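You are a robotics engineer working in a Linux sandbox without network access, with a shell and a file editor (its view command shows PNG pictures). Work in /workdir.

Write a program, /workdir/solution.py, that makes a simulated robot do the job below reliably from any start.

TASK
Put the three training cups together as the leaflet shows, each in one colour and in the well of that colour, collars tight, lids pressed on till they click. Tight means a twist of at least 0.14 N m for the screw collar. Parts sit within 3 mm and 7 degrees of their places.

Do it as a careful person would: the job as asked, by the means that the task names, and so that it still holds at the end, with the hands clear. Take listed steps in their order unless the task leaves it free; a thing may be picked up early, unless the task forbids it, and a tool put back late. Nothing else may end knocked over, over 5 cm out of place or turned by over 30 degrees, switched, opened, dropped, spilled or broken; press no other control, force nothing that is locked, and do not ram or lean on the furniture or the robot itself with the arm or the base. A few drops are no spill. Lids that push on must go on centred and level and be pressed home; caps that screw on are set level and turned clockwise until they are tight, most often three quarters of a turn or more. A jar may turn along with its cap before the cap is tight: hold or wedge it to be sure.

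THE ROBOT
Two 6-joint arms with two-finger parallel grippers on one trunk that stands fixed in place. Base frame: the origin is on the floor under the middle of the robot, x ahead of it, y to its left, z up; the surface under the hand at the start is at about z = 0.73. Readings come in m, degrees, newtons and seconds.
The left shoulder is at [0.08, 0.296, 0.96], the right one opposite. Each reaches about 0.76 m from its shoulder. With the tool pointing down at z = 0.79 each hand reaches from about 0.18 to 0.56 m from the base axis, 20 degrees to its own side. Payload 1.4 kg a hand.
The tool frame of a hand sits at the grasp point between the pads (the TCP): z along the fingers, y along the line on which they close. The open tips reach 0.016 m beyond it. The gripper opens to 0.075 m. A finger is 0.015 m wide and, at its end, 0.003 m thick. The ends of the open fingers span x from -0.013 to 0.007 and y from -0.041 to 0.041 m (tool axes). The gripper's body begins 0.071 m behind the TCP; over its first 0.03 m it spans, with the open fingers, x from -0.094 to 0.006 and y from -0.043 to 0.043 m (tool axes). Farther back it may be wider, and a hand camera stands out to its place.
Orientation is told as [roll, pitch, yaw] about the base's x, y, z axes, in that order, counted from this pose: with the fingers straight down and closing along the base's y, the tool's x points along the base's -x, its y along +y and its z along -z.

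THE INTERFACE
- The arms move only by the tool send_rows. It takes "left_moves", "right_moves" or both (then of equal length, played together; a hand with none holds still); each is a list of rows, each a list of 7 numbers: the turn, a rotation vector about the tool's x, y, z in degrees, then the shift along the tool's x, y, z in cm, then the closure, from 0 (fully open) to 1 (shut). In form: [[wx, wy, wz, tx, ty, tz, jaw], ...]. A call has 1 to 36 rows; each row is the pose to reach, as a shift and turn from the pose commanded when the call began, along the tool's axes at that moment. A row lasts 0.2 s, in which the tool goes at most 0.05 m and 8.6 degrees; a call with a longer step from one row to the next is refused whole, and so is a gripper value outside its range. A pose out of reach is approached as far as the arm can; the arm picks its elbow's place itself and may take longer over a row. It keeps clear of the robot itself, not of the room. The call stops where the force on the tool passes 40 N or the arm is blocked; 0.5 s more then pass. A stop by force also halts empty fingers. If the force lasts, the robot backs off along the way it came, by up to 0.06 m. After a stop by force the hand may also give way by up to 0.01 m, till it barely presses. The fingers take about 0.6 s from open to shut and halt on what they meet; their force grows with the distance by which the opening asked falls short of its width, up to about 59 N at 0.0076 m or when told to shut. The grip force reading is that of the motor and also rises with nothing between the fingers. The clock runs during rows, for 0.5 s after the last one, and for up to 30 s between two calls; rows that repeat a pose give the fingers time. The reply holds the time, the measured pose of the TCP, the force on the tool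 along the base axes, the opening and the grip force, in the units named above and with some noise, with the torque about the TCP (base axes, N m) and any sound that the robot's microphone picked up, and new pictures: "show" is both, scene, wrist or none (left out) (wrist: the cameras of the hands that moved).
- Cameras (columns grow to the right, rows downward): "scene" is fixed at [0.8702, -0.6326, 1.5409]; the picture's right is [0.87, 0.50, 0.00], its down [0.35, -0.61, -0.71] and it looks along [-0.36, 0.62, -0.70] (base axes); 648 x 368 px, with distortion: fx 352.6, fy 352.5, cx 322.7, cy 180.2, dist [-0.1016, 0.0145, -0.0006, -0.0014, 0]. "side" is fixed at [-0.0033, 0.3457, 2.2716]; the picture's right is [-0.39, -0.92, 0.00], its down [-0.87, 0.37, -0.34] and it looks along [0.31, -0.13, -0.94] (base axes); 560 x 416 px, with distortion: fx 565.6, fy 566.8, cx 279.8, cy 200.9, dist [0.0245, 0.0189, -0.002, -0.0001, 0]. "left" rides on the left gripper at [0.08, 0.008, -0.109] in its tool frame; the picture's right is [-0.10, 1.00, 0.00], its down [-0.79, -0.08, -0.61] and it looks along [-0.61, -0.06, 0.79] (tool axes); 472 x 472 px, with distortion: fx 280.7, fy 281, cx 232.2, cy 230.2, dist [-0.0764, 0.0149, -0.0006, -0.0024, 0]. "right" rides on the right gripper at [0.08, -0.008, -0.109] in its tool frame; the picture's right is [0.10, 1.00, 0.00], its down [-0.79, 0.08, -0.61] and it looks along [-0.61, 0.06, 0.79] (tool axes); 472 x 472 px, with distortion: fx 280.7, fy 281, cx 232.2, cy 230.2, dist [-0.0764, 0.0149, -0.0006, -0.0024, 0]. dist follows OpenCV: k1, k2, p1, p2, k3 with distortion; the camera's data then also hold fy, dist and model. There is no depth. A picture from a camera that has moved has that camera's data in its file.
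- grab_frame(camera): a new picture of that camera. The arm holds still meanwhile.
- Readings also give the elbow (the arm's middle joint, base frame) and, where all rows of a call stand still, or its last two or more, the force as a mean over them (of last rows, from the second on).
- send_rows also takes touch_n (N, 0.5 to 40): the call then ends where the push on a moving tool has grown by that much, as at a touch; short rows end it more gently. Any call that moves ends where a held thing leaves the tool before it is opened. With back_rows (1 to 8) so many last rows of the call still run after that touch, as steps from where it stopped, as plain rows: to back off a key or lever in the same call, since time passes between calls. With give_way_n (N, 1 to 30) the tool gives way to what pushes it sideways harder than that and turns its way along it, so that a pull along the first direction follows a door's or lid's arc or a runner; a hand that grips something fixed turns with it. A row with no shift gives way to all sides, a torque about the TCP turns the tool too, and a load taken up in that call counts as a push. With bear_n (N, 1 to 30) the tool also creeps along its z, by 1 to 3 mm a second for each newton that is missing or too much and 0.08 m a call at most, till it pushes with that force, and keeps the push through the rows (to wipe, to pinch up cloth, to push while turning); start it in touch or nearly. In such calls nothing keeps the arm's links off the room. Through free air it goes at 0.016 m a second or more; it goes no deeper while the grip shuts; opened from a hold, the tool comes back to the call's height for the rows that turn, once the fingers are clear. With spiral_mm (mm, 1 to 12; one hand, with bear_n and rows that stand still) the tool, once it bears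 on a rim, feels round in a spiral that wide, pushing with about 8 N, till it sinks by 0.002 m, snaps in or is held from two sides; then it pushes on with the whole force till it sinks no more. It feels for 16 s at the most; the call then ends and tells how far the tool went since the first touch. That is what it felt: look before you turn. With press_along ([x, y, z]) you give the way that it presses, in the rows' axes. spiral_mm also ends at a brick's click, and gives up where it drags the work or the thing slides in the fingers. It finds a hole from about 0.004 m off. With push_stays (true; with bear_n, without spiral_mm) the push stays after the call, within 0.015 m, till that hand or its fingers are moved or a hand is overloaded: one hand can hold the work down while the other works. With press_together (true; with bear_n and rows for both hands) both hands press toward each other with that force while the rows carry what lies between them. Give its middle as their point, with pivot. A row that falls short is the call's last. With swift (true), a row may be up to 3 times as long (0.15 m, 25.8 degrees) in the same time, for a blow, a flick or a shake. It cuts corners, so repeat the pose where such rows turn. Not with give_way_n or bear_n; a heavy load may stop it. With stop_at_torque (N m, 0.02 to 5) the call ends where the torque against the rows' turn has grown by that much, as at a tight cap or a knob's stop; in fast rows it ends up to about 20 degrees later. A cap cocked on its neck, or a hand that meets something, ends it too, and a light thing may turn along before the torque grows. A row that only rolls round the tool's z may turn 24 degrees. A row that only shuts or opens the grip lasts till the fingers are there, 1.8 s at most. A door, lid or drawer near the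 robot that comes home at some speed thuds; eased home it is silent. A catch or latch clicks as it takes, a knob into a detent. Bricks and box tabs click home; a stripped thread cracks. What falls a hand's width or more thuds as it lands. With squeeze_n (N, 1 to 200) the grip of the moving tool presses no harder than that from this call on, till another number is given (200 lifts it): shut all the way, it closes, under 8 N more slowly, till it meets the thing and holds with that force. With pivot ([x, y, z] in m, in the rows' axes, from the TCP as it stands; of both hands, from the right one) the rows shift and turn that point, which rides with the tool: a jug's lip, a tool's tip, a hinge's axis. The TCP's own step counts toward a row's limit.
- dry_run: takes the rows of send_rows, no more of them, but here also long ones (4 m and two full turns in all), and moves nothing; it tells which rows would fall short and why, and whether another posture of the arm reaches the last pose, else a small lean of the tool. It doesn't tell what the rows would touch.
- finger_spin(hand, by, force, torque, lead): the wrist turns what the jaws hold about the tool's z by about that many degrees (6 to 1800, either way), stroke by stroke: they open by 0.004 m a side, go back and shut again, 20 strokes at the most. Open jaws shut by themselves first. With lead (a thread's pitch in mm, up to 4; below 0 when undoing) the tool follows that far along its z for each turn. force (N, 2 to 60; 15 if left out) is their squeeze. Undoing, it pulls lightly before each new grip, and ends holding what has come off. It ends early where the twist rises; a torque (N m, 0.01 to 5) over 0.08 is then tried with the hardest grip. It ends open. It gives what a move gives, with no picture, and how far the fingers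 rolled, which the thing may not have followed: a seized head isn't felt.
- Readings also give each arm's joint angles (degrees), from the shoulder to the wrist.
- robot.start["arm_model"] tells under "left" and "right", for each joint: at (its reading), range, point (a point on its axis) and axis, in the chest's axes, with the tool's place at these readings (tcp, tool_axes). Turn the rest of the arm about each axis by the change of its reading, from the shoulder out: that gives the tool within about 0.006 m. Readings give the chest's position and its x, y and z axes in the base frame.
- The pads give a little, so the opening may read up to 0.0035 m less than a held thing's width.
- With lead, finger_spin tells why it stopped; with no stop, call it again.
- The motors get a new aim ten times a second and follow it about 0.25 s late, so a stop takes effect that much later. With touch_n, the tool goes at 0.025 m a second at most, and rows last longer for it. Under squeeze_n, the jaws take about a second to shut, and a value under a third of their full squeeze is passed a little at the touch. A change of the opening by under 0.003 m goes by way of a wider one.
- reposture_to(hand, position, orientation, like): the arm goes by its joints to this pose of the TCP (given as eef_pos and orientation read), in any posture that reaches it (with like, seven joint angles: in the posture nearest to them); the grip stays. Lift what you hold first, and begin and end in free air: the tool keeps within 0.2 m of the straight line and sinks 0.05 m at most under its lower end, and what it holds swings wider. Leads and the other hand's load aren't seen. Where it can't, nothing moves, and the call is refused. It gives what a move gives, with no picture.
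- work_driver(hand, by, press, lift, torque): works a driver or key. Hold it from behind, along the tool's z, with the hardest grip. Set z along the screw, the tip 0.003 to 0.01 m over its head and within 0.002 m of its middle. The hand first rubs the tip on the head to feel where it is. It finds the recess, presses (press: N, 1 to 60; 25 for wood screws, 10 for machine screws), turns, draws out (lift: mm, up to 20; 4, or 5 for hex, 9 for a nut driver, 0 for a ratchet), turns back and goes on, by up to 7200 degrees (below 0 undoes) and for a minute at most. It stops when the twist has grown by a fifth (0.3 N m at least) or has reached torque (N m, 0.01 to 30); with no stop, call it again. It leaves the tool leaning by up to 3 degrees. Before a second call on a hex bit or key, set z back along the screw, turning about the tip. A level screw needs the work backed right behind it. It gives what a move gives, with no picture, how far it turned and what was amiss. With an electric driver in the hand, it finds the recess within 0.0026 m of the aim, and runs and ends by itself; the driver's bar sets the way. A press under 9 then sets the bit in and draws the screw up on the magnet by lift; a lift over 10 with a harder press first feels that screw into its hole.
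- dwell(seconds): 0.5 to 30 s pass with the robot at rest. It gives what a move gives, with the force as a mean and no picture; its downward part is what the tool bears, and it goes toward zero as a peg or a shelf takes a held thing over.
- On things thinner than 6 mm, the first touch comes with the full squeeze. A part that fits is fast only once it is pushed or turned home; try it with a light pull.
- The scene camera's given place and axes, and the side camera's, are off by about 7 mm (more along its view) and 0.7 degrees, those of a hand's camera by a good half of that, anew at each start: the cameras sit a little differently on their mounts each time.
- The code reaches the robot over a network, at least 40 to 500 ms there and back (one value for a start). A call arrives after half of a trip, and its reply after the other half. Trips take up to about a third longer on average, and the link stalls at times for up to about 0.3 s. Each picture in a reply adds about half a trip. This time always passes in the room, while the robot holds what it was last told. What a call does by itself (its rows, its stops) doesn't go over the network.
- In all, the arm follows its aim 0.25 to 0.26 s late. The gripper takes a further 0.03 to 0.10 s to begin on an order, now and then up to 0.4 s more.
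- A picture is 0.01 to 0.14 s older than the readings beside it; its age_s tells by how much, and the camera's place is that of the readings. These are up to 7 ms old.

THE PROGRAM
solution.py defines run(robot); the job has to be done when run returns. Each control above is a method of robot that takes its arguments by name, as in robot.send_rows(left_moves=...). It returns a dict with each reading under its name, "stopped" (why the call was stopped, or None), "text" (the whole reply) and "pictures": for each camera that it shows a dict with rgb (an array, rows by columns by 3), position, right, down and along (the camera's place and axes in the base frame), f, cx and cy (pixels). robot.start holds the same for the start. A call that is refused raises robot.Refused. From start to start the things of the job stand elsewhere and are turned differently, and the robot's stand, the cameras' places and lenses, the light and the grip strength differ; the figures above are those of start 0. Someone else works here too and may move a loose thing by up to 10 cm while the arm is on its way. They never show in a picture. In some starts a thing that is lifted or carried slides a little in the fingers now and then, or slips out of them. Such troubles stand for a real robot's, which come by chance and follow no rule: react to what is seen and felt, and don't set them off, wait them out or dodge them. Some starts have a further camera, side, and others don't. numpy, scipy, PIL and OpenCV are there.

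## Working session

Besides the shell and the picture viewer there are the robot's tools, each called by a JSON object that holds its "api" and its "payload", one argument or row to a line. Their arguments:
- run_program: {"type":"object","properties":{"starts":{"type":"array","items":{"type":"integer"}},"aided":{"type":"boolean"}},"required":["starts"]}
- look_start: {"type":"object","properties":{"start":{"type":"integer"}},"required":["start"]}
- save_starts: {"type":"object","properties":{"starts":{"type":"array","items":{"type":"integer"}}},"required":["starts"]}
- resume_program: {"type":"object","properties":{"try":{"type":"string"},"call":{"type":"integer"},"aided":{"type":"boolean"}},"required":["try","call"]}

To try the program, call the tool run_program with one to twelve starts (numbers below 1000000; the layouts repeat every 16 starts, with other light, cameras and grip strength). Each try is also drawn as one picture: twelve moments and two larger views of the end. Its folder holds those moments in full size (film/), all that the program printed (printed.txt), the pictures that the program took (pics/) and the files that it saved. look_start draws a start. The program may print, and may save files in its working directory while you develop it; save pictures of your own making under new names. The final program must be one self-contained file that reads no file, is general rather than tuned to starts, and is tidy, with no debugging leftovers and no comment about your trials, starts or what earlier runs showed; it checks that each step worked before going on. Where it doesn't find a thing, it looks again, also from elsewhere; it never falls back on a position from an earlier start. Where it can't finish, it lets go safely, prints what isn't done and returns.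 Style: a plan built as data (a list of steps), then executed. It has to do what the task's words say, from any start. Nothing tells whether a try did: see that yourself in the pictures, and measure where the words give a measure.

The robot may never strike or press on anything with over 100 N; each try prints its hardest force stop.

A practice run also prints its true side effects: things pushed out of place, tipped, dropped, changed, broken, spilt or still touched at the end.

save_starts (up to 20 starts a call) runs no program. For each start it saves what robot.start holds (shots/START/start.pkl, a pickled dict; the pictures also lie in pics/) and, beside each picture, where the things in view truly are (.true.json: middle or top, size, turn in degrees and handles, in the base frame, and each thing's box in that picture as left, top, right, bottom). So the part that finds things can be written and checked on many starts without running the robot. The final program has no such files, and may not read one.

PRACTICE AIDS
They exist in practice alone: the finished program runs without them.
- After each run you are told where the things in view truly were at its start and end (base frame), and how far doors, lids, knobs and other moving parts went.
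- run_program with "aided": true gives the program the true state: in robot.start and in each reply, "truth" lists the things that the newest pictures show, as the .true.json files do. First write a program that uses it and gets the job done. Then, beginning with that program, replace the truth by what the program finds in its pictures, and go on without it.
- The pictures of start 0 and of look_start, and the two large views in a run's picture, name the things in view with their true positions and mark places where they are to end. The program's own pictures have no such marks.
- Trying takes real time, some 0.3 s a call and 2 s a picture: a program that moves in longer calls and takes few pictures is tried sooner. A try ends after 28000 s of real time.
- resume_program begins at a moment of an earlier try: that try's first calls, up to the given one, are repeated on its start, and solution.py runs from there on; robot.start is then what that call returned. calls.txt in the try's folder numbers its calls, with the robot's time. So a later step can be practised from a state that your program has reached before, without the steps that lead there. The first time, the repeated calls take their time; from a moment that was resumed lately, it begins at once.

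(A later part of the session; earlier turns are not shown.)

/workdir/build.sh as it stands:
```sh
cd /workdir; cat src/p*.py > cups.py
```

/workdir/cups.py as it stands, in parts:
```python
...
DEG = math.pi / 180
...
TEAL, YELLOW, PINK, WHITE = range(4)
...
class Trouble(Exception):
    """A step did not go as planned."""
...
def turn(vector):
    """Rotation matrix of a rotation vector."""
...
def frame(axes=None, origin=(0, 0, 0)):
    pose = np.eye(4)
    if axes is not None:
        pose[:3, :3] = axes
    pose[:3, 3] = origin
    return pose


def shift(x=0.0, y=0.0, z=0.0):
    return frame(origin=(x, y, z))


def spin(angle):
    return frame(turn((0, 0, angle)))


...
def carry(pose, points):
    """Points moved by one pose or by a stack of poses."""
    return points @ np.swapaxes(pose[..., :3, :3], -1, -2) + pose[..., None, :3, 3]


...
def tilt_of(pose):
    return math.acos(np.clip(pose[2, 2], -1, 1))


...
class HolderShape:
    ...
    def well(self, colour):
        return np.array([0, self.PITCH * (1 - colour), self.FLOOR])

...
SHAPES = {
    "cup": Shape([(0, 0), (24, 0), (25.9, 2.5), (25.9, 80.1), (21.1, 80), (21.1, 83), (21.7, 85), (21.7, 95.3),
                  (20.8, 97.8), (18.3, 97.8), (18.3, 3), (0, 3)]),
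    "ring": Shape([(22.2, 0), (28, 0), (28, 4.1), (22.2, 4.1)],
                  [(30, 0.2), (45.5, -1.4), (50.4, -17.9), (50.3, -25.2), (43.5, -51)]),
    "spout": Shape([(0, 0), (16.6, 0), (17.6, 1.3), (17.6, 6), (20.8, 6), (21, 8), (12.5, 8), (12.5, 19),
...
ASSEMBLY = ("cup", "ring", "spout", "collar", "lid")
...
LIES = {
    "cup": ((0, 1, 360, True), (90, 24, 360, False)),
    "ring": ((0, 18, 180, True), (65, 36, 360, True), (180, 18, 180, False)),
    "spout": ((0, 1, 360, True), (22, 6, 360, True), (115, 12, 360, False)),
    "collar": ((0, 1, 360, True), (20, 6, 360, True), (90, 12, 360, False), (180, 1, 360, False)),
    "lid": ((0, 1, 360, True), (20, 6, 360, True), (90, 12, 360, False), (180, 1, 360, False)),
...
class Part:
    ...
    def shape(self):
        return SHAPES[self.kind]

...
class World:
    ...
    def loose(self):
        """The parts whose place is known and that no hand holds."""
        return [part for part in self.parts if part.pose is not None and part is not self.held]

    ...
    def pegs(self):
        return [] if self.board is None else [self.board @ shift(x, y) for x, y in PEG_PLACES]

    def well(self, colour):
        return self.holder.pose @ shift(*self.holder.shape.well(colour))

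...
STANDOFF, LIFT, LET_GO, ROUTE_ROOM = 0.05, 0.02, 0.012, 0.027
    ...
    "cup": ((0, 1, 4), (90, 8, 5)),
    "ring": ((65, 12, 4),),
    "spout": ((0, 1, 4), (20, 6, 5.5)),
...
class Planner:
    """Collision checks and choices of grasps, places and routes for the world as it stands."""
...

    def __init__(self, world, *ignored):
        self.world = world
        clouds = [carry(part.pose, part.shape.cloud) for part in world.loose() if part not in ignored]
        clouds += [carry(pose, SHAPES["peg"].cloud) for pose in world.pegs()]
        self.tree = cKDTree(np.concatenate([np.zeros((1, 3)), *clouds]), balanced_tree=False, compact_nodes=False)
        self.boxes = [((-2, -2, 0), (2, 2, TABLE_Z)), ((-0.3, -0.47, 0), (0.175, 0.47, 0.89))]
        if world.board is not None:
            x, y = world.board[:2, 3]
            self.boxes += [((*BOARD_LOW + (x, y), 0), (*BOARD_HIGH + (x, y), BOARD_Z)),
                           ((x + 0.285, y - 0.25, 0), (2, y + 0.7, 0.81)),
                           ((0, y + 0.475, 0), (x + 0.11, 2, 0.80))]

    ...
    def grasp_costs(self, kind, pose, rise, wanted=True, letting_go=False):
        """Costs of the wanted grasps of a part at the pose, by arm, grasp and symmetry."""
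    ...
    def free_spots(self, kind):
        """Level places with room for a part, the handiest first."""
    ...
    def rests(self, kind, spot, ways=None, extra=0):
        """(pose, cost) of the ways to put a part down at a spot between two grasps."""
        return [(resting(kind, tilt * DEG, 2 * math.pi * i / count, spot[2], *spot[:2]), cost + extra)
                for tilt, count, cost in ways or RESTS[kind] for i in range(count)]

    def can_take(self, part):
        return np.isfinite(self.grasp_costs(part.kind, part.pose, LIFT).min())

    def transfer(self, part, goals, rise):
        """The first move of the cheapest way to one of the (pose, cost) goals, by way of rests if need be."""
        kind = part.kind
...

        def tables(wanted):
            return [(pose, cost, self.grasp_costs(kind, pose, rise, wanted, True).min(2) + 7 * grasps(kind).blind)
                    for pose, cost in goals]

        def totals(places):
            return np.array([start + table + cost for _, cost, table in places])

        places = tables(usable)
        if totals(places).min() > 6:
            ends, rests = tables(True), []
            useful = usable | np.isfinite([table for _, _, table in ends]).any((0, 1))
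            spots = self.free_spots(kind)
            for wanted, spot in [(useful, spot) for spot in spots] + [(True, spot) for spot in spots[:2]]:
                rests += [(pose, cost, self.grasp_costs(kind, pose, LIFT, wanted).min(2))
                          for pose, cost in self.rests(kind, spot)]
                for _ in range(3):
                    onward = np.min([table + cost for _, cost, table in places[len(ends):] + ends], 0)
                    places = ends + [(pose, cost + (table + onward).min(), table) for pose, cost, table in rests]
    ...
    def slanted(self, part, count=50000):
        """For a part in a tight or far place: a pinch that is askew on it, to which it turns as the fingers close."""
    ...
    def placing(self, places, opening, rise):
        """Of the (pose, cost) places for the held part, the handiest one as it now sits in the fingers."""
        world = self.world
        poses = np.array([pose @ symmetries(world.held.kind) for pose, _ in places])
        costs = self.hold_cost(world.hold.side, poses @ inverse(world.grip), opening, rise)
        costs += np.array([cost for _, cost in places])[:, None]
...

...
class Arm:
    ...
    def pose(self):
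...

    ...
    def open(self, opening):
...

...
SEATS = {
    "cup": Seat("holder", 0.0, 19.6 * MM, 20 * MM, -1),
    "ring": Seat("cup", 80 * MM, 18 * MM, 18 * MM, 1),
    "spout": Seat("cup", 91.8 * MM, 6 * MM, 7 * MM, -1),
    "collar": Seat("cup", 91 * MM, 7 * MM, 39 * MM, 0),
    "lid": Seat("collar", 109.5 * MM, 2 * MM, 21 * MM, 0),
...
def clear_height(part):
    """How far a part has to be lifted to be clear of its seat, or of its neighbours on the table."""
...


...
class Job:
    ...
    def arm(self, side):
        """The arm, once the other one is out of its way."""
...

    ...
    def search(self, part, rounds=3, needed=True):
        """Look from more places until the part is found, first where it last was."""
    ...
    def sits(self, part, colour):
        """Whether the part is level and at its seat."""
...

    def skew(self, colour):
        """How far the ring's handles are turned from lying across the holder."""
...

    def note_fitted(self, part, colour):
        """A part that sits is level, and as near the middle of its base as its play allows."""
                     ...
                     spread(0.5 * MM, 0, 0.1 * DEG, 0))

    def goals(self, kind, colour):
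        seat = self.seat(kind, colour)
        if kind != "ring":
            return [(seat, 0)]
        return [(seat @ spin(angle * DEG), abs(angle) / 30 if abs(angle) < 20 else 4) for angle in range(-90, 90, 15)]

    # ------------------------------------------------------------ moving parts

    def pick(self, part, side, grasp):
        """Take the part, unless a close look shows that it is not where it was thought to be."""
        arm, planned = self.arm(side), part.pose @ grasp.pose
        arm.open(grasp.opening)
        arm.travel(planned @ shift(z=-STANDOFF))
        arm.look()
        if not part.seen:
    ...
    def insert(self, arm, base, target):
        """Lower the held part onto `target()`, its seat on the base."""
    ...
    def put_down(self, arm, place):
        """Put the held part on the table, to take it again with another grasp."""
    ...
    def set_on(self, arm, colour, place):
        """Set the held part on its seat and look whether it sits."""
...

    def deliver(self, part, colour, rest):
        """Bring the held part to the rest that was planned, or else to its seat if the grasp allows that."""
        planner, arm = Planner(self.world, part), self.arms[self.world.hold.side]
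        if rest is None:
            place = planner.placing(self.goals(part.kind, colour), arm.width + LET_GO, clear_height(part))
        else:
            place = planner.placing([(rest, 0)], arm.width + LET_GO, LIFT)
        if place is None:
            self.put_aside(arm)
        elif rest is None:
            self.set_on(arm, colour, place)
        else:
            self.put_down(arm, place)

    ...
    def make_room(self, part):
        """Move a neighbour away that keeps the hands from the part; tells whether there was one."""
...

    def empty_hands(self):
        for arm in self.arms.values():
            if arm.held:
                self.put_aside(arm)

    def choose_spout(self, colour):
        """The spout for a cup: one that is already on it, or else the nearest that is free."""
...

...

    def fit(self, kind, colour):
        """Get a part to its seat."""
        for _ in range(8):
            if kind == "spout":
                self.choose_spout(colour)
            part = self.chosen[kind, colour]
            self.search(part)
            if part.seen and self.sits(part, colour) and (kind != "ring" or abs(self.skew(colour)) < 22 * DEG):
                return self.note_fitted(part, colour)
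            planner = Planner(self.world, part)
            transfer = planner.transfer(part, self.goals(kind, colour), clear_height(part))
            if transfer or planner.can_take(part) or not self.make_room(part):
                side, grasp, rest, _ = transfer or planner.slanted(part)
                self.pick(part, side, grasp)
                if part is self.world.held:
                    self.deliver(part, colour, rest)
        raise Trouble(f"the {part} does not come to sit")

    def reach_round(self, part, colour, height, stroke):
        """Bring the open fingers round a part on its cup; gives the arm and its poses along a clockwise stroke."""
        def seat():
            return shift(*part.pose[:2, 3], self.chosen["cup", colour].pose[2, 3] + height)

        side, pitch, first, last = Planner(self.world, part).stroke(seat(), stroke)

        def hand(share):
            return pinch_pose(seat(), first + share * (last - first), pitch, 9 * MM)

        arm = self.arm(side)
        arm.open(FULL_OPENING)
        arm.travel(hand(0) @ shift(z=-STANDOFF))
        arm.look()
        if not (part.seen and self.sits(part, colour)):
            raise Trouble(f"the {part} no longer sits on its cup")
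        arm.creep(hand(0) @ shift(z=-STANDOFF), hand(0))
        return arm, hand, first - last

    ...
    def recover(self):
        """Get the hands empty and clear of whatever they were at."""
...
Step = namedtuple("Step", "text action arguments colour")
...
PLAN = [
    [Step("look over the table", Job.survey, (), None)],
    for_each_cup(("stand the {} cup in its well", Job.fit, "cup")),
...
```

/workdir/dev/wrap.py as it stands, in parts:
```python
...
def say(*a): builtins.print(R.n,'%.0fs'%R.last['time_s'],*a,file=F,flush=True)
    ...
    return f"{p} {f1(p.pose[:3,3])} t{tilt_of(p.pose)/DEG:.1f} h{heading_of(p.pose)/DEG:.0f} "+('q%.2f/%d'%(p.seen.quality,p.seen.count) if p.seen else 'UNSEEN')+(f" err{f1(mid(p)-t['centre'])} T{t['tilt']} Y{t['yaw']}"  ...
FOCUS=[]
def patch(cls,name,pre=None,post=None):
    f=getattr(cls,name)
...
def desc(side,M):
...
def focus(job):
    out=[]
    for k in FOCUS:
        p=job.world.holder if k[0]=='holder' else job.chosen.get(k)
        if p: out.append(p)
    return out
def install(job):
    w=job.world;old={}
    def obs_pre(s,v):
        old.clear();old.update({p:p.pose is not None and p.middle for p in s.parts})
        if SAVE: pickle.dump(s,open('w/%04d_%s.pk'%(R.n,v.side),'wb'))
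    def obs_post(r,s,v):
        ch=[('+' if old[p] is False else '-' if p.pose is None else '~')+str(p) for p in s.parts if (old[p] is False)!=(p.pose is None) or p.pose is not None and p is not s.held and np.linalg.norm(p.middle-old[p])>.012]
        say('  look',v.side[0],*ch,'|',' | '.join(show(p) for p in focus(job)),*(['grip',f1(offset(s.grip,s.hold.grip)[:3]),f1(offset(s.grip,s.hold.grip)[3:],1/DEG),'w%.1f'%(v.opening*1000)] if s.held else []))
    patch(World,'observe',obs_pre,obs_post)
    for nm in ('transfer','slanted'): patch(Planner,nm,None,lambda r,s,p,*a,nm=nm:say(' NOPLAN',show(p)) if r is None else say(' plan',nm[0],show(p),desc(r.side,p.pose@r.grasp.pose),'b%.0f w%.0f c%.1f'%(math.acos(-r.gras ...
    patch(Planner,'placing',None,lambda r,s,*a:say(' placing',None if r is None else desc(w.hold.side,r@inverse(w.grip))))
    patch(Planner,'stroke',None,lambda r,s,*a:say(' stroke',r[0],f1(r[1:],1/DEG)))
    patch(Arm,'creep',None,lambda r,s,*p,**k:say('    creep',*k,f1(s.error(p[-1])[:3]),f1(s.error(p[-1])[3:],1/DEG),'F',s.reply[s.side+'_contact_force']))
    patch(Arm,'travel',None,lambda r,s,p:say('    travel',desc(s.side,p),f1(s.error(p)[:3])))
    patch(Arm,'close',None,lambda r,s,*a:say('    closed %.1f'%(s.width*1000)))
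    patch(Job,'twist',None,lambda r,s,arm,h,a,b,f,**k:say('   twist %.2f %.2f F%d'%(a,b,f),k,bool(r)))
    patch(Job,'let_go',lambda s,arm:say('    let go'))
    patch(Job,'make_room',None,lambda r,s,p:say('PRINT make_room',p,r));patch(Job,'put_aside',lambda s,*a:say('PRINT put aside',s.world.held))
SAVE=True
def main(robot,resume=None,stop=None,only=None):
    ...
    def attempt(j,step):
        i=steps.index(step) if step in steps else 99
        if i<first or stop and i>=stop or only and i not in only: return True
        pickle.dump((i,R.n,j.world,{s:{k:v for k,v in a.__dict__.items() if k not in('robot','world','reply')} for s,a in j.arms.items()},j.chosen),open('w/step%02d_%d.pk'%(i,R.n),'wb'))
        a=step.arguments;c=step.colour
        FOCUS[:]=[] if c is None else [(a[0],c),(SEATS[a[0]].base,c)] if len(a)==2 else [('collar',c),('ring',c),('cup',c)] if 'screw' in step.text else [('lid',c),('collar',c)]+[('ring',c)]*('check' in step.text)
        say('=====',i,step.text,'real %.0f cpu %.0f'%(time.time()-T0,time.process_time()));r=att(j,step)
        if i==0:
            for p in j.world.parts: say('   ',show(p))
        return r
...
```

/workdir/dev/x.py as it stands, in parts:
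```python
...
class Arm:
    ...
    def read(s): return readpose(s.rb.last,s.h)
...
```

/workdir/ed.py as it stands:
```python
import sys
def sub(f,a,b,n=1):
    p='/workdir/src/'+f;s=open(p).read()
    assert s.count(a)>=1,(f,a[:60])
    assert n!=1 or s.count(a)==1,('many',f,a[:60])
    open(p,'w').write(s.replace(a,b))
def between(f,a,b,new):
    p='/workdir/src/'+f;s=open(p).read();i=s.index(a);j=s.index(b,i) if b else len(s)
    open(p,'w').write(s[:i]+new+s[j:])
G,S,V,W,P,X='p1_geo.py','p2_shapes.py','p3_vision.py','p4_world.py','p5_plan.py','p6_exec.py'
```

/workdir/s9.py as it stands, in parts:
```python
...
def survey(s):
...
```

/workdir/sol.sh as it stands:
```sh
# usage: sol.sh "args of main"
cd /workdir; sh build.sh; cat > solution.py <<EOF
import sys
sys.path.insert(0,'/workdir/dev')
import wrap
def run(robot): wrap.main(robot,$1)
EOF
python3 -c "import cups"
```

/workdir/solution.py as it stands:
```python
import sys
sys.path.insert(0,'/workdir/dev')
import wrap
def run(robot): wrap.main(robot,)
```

View /workdir/v/a.png

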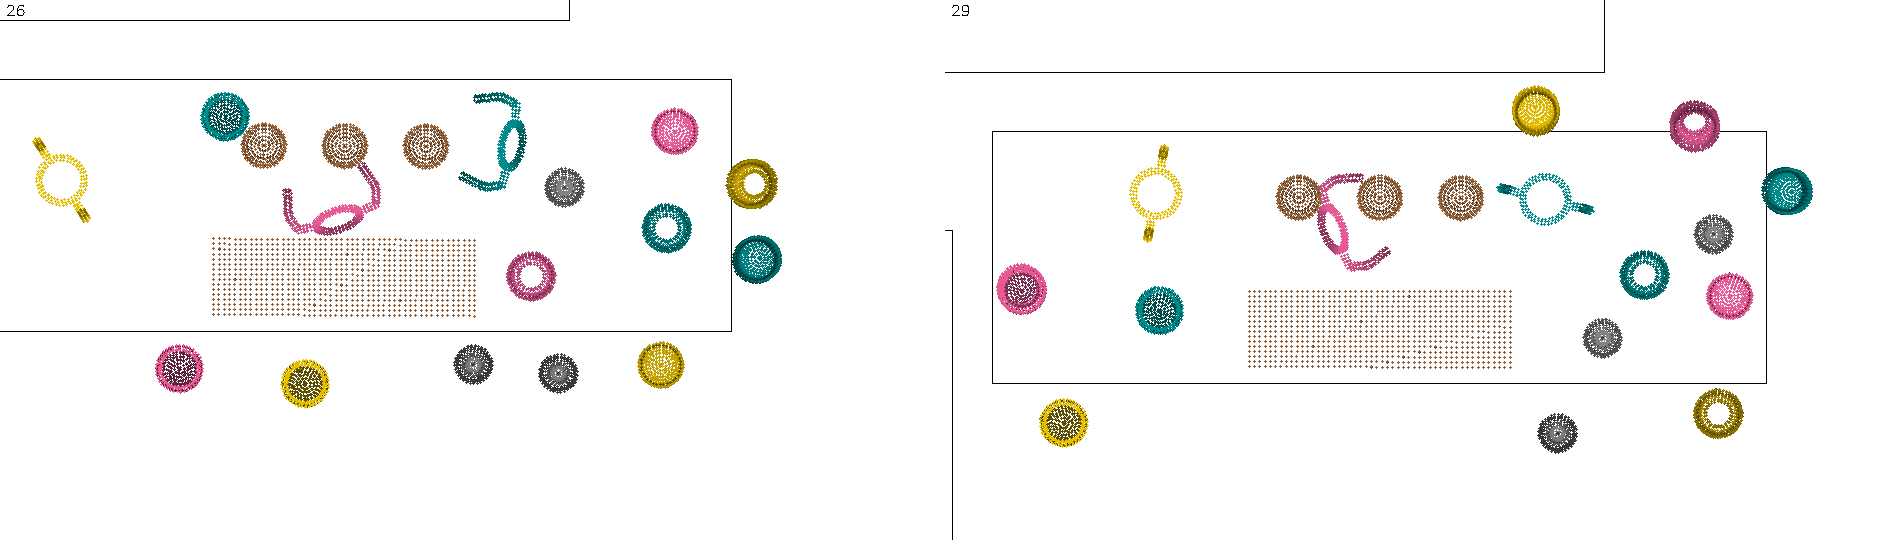

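```bash
cd /workdir; cat > /tmp/e3.py <<'EOF'
import sys; sys.path.insert(0,'/workdir')
from ed import *
sub(P,'''    def __init__(self, world, *ignored):
        self.world = world
        clouds = [carry(part.pose, part.shape.cloud) for part in world.loose() if part not in ignored]
        clouds += [carry(pose, SHAPES["peg"].cloud) for pose in world.pegs()]
''','''    def __init__(self, world, *ignored, foreseen=()):
        self.world = world
        solids = [(part.kind, part.pose) for part in world.loose() if part not in ignored]
        solids += [("peg", pose) for pose in world.pegs()] + list(foreseen)
        clouds = [carry(pose, SHAPES[kind].cloud) for kind, pose in solids]
''')
sub(P,'''    def can_take(self, part):
        return np.isfinite(self.grasp_costs(part.kind, part.pose, LIFT).min())

    def transfer(self, part, goals, rise):
''','''    def can_take(self, kind, pose):
        return np.isfinite(self.grasp_costs(kind, pose, LIFT).min())

    def transfer(self, part, goals, rise, direct=True):
''')
sub(P,'''        places = tables(usable)
        if totals(places).min() > 6:
''','''        def totals(places):
            return np.array([start + table + cost for _, cost, table in places])

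        places = tables(usable)
        if not direct or totals(places).min() > 6:
''')
sub(P,'''        def totals(places):
            return np.array([start + table + cost for _, cost, table in places])

        def totals(places):
            return np.array([start + table + cost for _, cost, table in places])
''','''        def totals(places):
            costs = np.array([start + table + cost for _, cost, table in places])
            costs[:len(goals)] += 0 if direct else np.inf
            return costs
''')
between(X,'    def goals(self','    # ------------------------------------------------------------ moving parts','''    def goals(self, kind, colour):
        """(pose, cost) of the ways to set a part on; a ring may have to be turned in a second go."""
        seat = self.world.well(colour) @ shift(z=SEATS[kind].height) @ spin(math.pi / 2)
        if kind != "ring":
            return [(seat, 0)]
        return [(seat @ spin(angle * DEG), abs(angle) / 30 if abs(angle) < 20 else 4)
                for angle in sorted(range(-90, 90, 15), key=abs)]

''')
between(X,'    def deliver(self','    def empty_hands(','''    def deliver(self, arm, colour, rest):
        """Bring the held part to the rest that was planned, or else to its seat if the grasp allows that."""
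        part, place = arm.held, None
        planner = Planner(self.world, part)
        if rest is not None:
            place = planner.placing([(rest, 0)], arm.width + LET_GO, LIFT)
        elif colour is not None:
            place = planner.placing(self.goals(part.kind, colour), arm.width + LET_GO, clear_height(part))
        if place is None:
            self.put_aside(arm)
        elif rest is None:
            self.set_on(arm, colour, place)
        else:
            self.put_down(arm, place)

    def put_aside(self, arm):
        """Put the held part down anywhere: in one of its usual lies, or else as it lay before."""
        planner, part = Planner(self.world, arm.held), arm.held
        lies = [(tilt, 12, 0 if usual else 6) for tilt, _, _, usual in LIES[part.kind]]
        for spot in planner.free_spots(part.kind):
            places = planner.rests(part.kind, spot) + planner.rests(part.kind, spot, lies, 12)
            place = planner.placing(places, arm.width + LET_GO, LIFT)
            if place is not None:
                return self.put_down(arm, place)
        self.put_down(arm, self.world.hold.taken_from)

    def in_the_way(self, part):
        """A loose neighbour that keeps the hands from the part and can itself be taken, or None."""
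        world = self.world
        for other in sorted(world.loose(), key=lambda other: np.linalg.norm(other.middle - part.middle))[1:5]:
            if (other is not world.holder and not other.fitted and Planner(world, part, other).can_take(part.kind, part.pose)
                    and Planner(world, other).can_take(other.kind, other.pose)):
                return other
        return None

    def advance(self, part, colour=None):
        """Make one move toward getting the part onto the cup of a colour, or else to a handy place."""
        self.search(self.world.holder)
        planner = Planner(self.world, part)
        goals = self.goals(part.kind, YELLOW if colour is None else colour)
        transfer = planner.transfer(part, goals, clear_height(part), direct=colour is not None)
        blocker = not transfer and not planner.can_take(part.kind, part.pose) and self.in_the_way(part)
        if blocker:
            return self.advance(blocker)
        side, grasp, rest, _ = transfer or planner.slanted(part)
        self.pick(part, side, grasp)
        if part is self.world.held:
            self.deliver(self.arms[side], colour, rest)

    def shut_in(self, part):
        """Whether the part, as it lies or as it may tip over, is out of the hands' reach beside finished cups."""
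        world, poses = self.world, [part.pose]
        gone = [other for other in world.loose() if other.kind in ASSEMBLY[:ASSEMBLY.index(part.kind)]]
        cups = [(kind, self.goals(kind, colour)[0][0]) for kind in ("cup", "ring", "lid") for colour in (TEAL, YELLOW, PINK)]
        on_peg = any(np.linalg.norm((peg - part.pose)[:2, 3]) < 0.015 for peg in world.pegs())
        if part.kind == "ring" and tilt_of(part.pose) < 20 * DEG and not on_peg:
            poses += [part.pose @ shift(z=-0.051) @ frame(turn((0, tilt * DEG, 0))) @ shift(z=0.051) for tilt in (65, -65)]
        planner = Planner(world, part, *gone, foreseen=cups)
        return not all(planner.can_take(part.kind, pose) for pose in poses)

''')
between(X,'    def fit(self','    def reach_round(','''    def make_room(self):
        """Move the parts that would be shut in to handy places while the holder is still empty."""
        for part in self.world.parts:
            for _ in range(3):
                if part.kind in ASSEMBLY[1:] and part.pose is not None and self.shut_in(part):
                    try:
                        self.advance(part)
                    except Trouble:
                        self.recover()

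    def fit(self, kind, colour):
        """Get a part to its seat."""
        for _ in range(8):
            if kind == "spout":
                self.choose_spout(colour)
            part = self.chosen[kind, colour]
            self.search(part)
            if part.seen and self.sits(part, colour) and (kind != "ring" or abs(self.skew(colour)) < 22 * DEG):
                return self.note_fitted(part, colour)
            self.advance(part, colour)
        raise Trouble(f"the {part} does not come to sit")

''')
sub(X,'''    [Step("look over the table", Job.survey, (), None)],''','''    [Step("look over the table", Job.survey, (), None), Step("make room round the holder", Job.make_room, (), None)],''')
EOF
python3 /tmp/e3.py; sed -i "s/    patch(Job,'make_room',None,lambda r,s,p:say('PRINT make_room',p,r));/    patch(Job,'advance',lambda s,p,c=None:c is None and (FOCUS.clear(),FOCUS.append(p),say('PRINT moving away',p)));/; s/p=job.world.holder if k\[0\]=='holder' else job.chosen.get(k)/p=k if isinstance(k,Part) else job.world.holder if k[0]=='holder' else job.chosen.get(k)/; s/lambda r,s,p,\*a,nm=nm:/lambda r,s,p,*a,nm=nm,**k:/" dev/wrap.py
python3 - <<'EOF'
s=open('/workdir/dev/wrap.py').read()
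s=s.replace("lambda s,p,c=None:c is None and (FOCUS.clear(),FOCUS.append(p),say('PRINT moving away',p))","lambda s,p,c=None:(EXTRA.clear(),c is None and (EXTRA.append(p),say('PRINT moving away',p)))").replace("FOCUS=[]\n","FOCUS=[];EXTRA=[]\n").replace("for k in FOCUS:","for k in EXTRA or FOCUS:")
s=s.replace("    patch(Job,'let_go'","    patch(Job,'recover',lambda s:say('PRINT recover',repr(sys.exc_info()[1])[:0] if 0 else '',sys.exc_info()[1]) if EXTRA else 0)\n    patch(Job,'let_go'")
s=s.replace("a=step.arguments;c=step.colour","a=step.arguments;c=step.colour;EXTRA.clear()")
open('/workdir/dev/wrap.py','w').write(s)
EOF
sh sol.sh ""; cat > s13.py <<'EOF'
from s9 import *
class J(Job):
    def __init__(s,w): s.world=w
for s in sys.argv[1].split(','):
    w=survey(s);j=J(w);t0=time.time();w.workplace=Part('board',None,16,w.holder.pose) if not hasattr(w,'workplace') else w.workplace
    print('==',s,int(s)%16)
    for p in w.parts[4:]:
        if p.pose is not None and j.shut_in(p):
            t0=time.time();pl=Planner(w,p);tr=pl.transfer(p,j.goals(p.kind,1),clear_height(p),False);sl=''
            if tr is None:
                sl='SLANT %s'%j.in_the_way(p)
                try: tr=pl.slanted(p)
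                except Trouble as e: print('  FAIL',p,sl);continue
            side,g,place,cost=tr
            print('  ',sl,p,np.round(p.pose[:3,3],3),'t%.0f'%(tilt_of(p.pose)/DEG),desc(side,p.pose@g.pose),'b%.0f'%(math.acos(-g.pose[2,2])/DEG),'w%.0f'%(g.width*1000),'c%.1f'%cost,'sl%.0f'%(math.asin(g.swivel[1])/DEG),'blind'*int(g.blind),place is not None and np.round(place[:3,3],2),'%.1fs'%(time.time()-t0))
EOF
export OMP_NUM_THREADS=1 OPENBLAS_NUM_THREADS=1; (python3 s13.py 17,20,21,23,24 > o1.txt 2>&1 &  python3 s13.py 25,26,28,29,30 > o2.txt 2>&1; wait); cat o1.txt o2.txt | cut -c1-190
```

```text
== 17 1
   SLANT spout pink ring [ 0.66  -0.041  0.796] t0 r q[ 27 102  17] d0.503 lean43 b43 w56 c1.0 sl3  False 11.7s
== 20 4
== 21 5
== 23 7
   SLANT None pink ring [0.65  0.074 0.796] t0 l q[17 96  9] d0.479 lean43 b43 w56 c1.8 sl-2  False 1.0s
== 24 8
== 25 9
   SLANT yellow lid teal ring [0.667 0.044 0.79 ] t7 l q[ 8 94 14] d0.480 lean49 b51 w56 c0.2 sl-2  False 11.2s
== 26 10
    teal ring [ 0.659 -0.047  0.767] t64 l q[14 84 30] d0.503 lean51 b90 w4 c15.2 sl-0 blind [0.27 0.05 0.76] 7.5s
    pink ring [0.577 0.145 0.767] t65 l q[45 83 33] d0.481 lean17 b55 w8 c18.9 sl0  [0.27 0.07 0.76] 7.3s
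== 28 12
   SLANT teal cup pink ring [0.683 0.144 0.791] t7 l q[ 11 107  27] d0.475 lean48 b51 w56 c0.3 sl-2  False 11.0s
   SLANT None spout [ 0.692 -0.01   0.737] t21 r q[ 11 100  25] d0.508 lean54 b75 w16 c3.3 sl12  False 0.8s
== 29 13
    pink ring [0.566 0.087 0.767] t64 l q[ 49  97 -44] d0.486 lean14 b60 w8 c16.2 sl0  [0.29 0.24 0.76] 8.5s
== 30 14
   SLANT pink collar teal ring [ 0.708 -0.012  0.79 ] t10 r q[ -3  75 -22] d0.470 lean54 b60 w8 c0.2 sl-1 blind False 11.0s
   SLANT yellow ring pink ring [0.731 0.222 0.79 ] t7 l q[17 88 -3] d0.501 lean48 b52 w56 c1.1 sl-5  False 10.7s
   SLANT pink collar teal collar [ 0.736 -0.123  0.74 ] t24 r q[21 83 -5] d0.516 lean52 b74 w52 c3.8 sl-7  False 1.8s
```

```bash
cd /workdir; python3 - <<'EOF'
from ed import *
sub(P,'"ring": ((65, 12, 4),),','"ring": ((65, 12, 4), (0, 7, 4.5)),')
EOF
sh sol.sh ""; export OMP_NUM_THREADS=1 OPENBLAS_NUM_THREADS=1; (python3 s13.py 17,23,25,26 > o1.txt 2>&1 &  python3 s13.py 28,29,30 > o2.txt 2>&1; wait); cat o1.txt o2.txt | cut -c1-190
```

```text
== 17 1
    pink ring [ 0.66  -0.041  0.796] t0 r q[ 21 101  11] d0.495 lean45 b45 w56 c6.8 sl0  [ 0.29 -0.    0.78] 6.3s
== 23 7
   SLANT None pink ring [0.65  0.074 0.796] t0 l q[17 96  9] d0.479 lean43 b43 w56 c1.8 sl-2  False 1.4s
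== 25 9
    teal ring [0.667 0.044 0.79 ] t7 l q[13 95 13] d0.487 lean47 b50 w56 c5.7 sl0  [0.27 0.06 0.78] 6.0s
== 26 10
    teal ring [ 0.659 -0.047  0.767] t64 l q[14 84 30] d0.503 lean51 b90 w4 c15.2 sl-0 blind [0.27 0.05 0.76] 14.2s
    pink ring [0.577 0.145 0.767] t65 l q[35 86 34] d0.462 lean20 b50 w8 c12.1 sl0  [0.29 0.06 0.78] 5.2s
== 28 12
    pink ring [0.683 0.144 0.791] t7 l q[ 16 108  26] d0.482 lean46 b50 w56 c6.4 sl0  [0.29 0.18 0.78] 6.4s
   SLANT None spout [ 0.692 -0.01   0.737] t21 r q[ 11 100  25] d0.508 lean54 b75 w16 c3.3 sl12  False 0.9s
== 29 13
    pink ring [0.566 0.087 0.767] t64 l q[ 49  97 -44] d0.486 lean14 b60 w8 c16.2 sl0  [0.29 0.24 0.76] 15.0s
== 30 14
    teal ring [ 0.708 -0.012  0.79 ] t10 r q[-1 98 -6] d0.473 lean53 b55 w8 c8.0 sl0 blind [ 0.35 -0.09  0.78] 4.4s
    pink ring [0.731 0.222 0.79 ] t7 l q[22 91 -7] d0.506 lean47 b50 w56 c7.0 sl0  [ 0.35 -0.09  0.78] 3.8s
   SLANT pink collar teal collar [ 0.736 -0.123  0.74 ] t24 r q[21 83 -5] d0.516 lean52 b74 w52 c3.8 sl-7  False 1.3s
```

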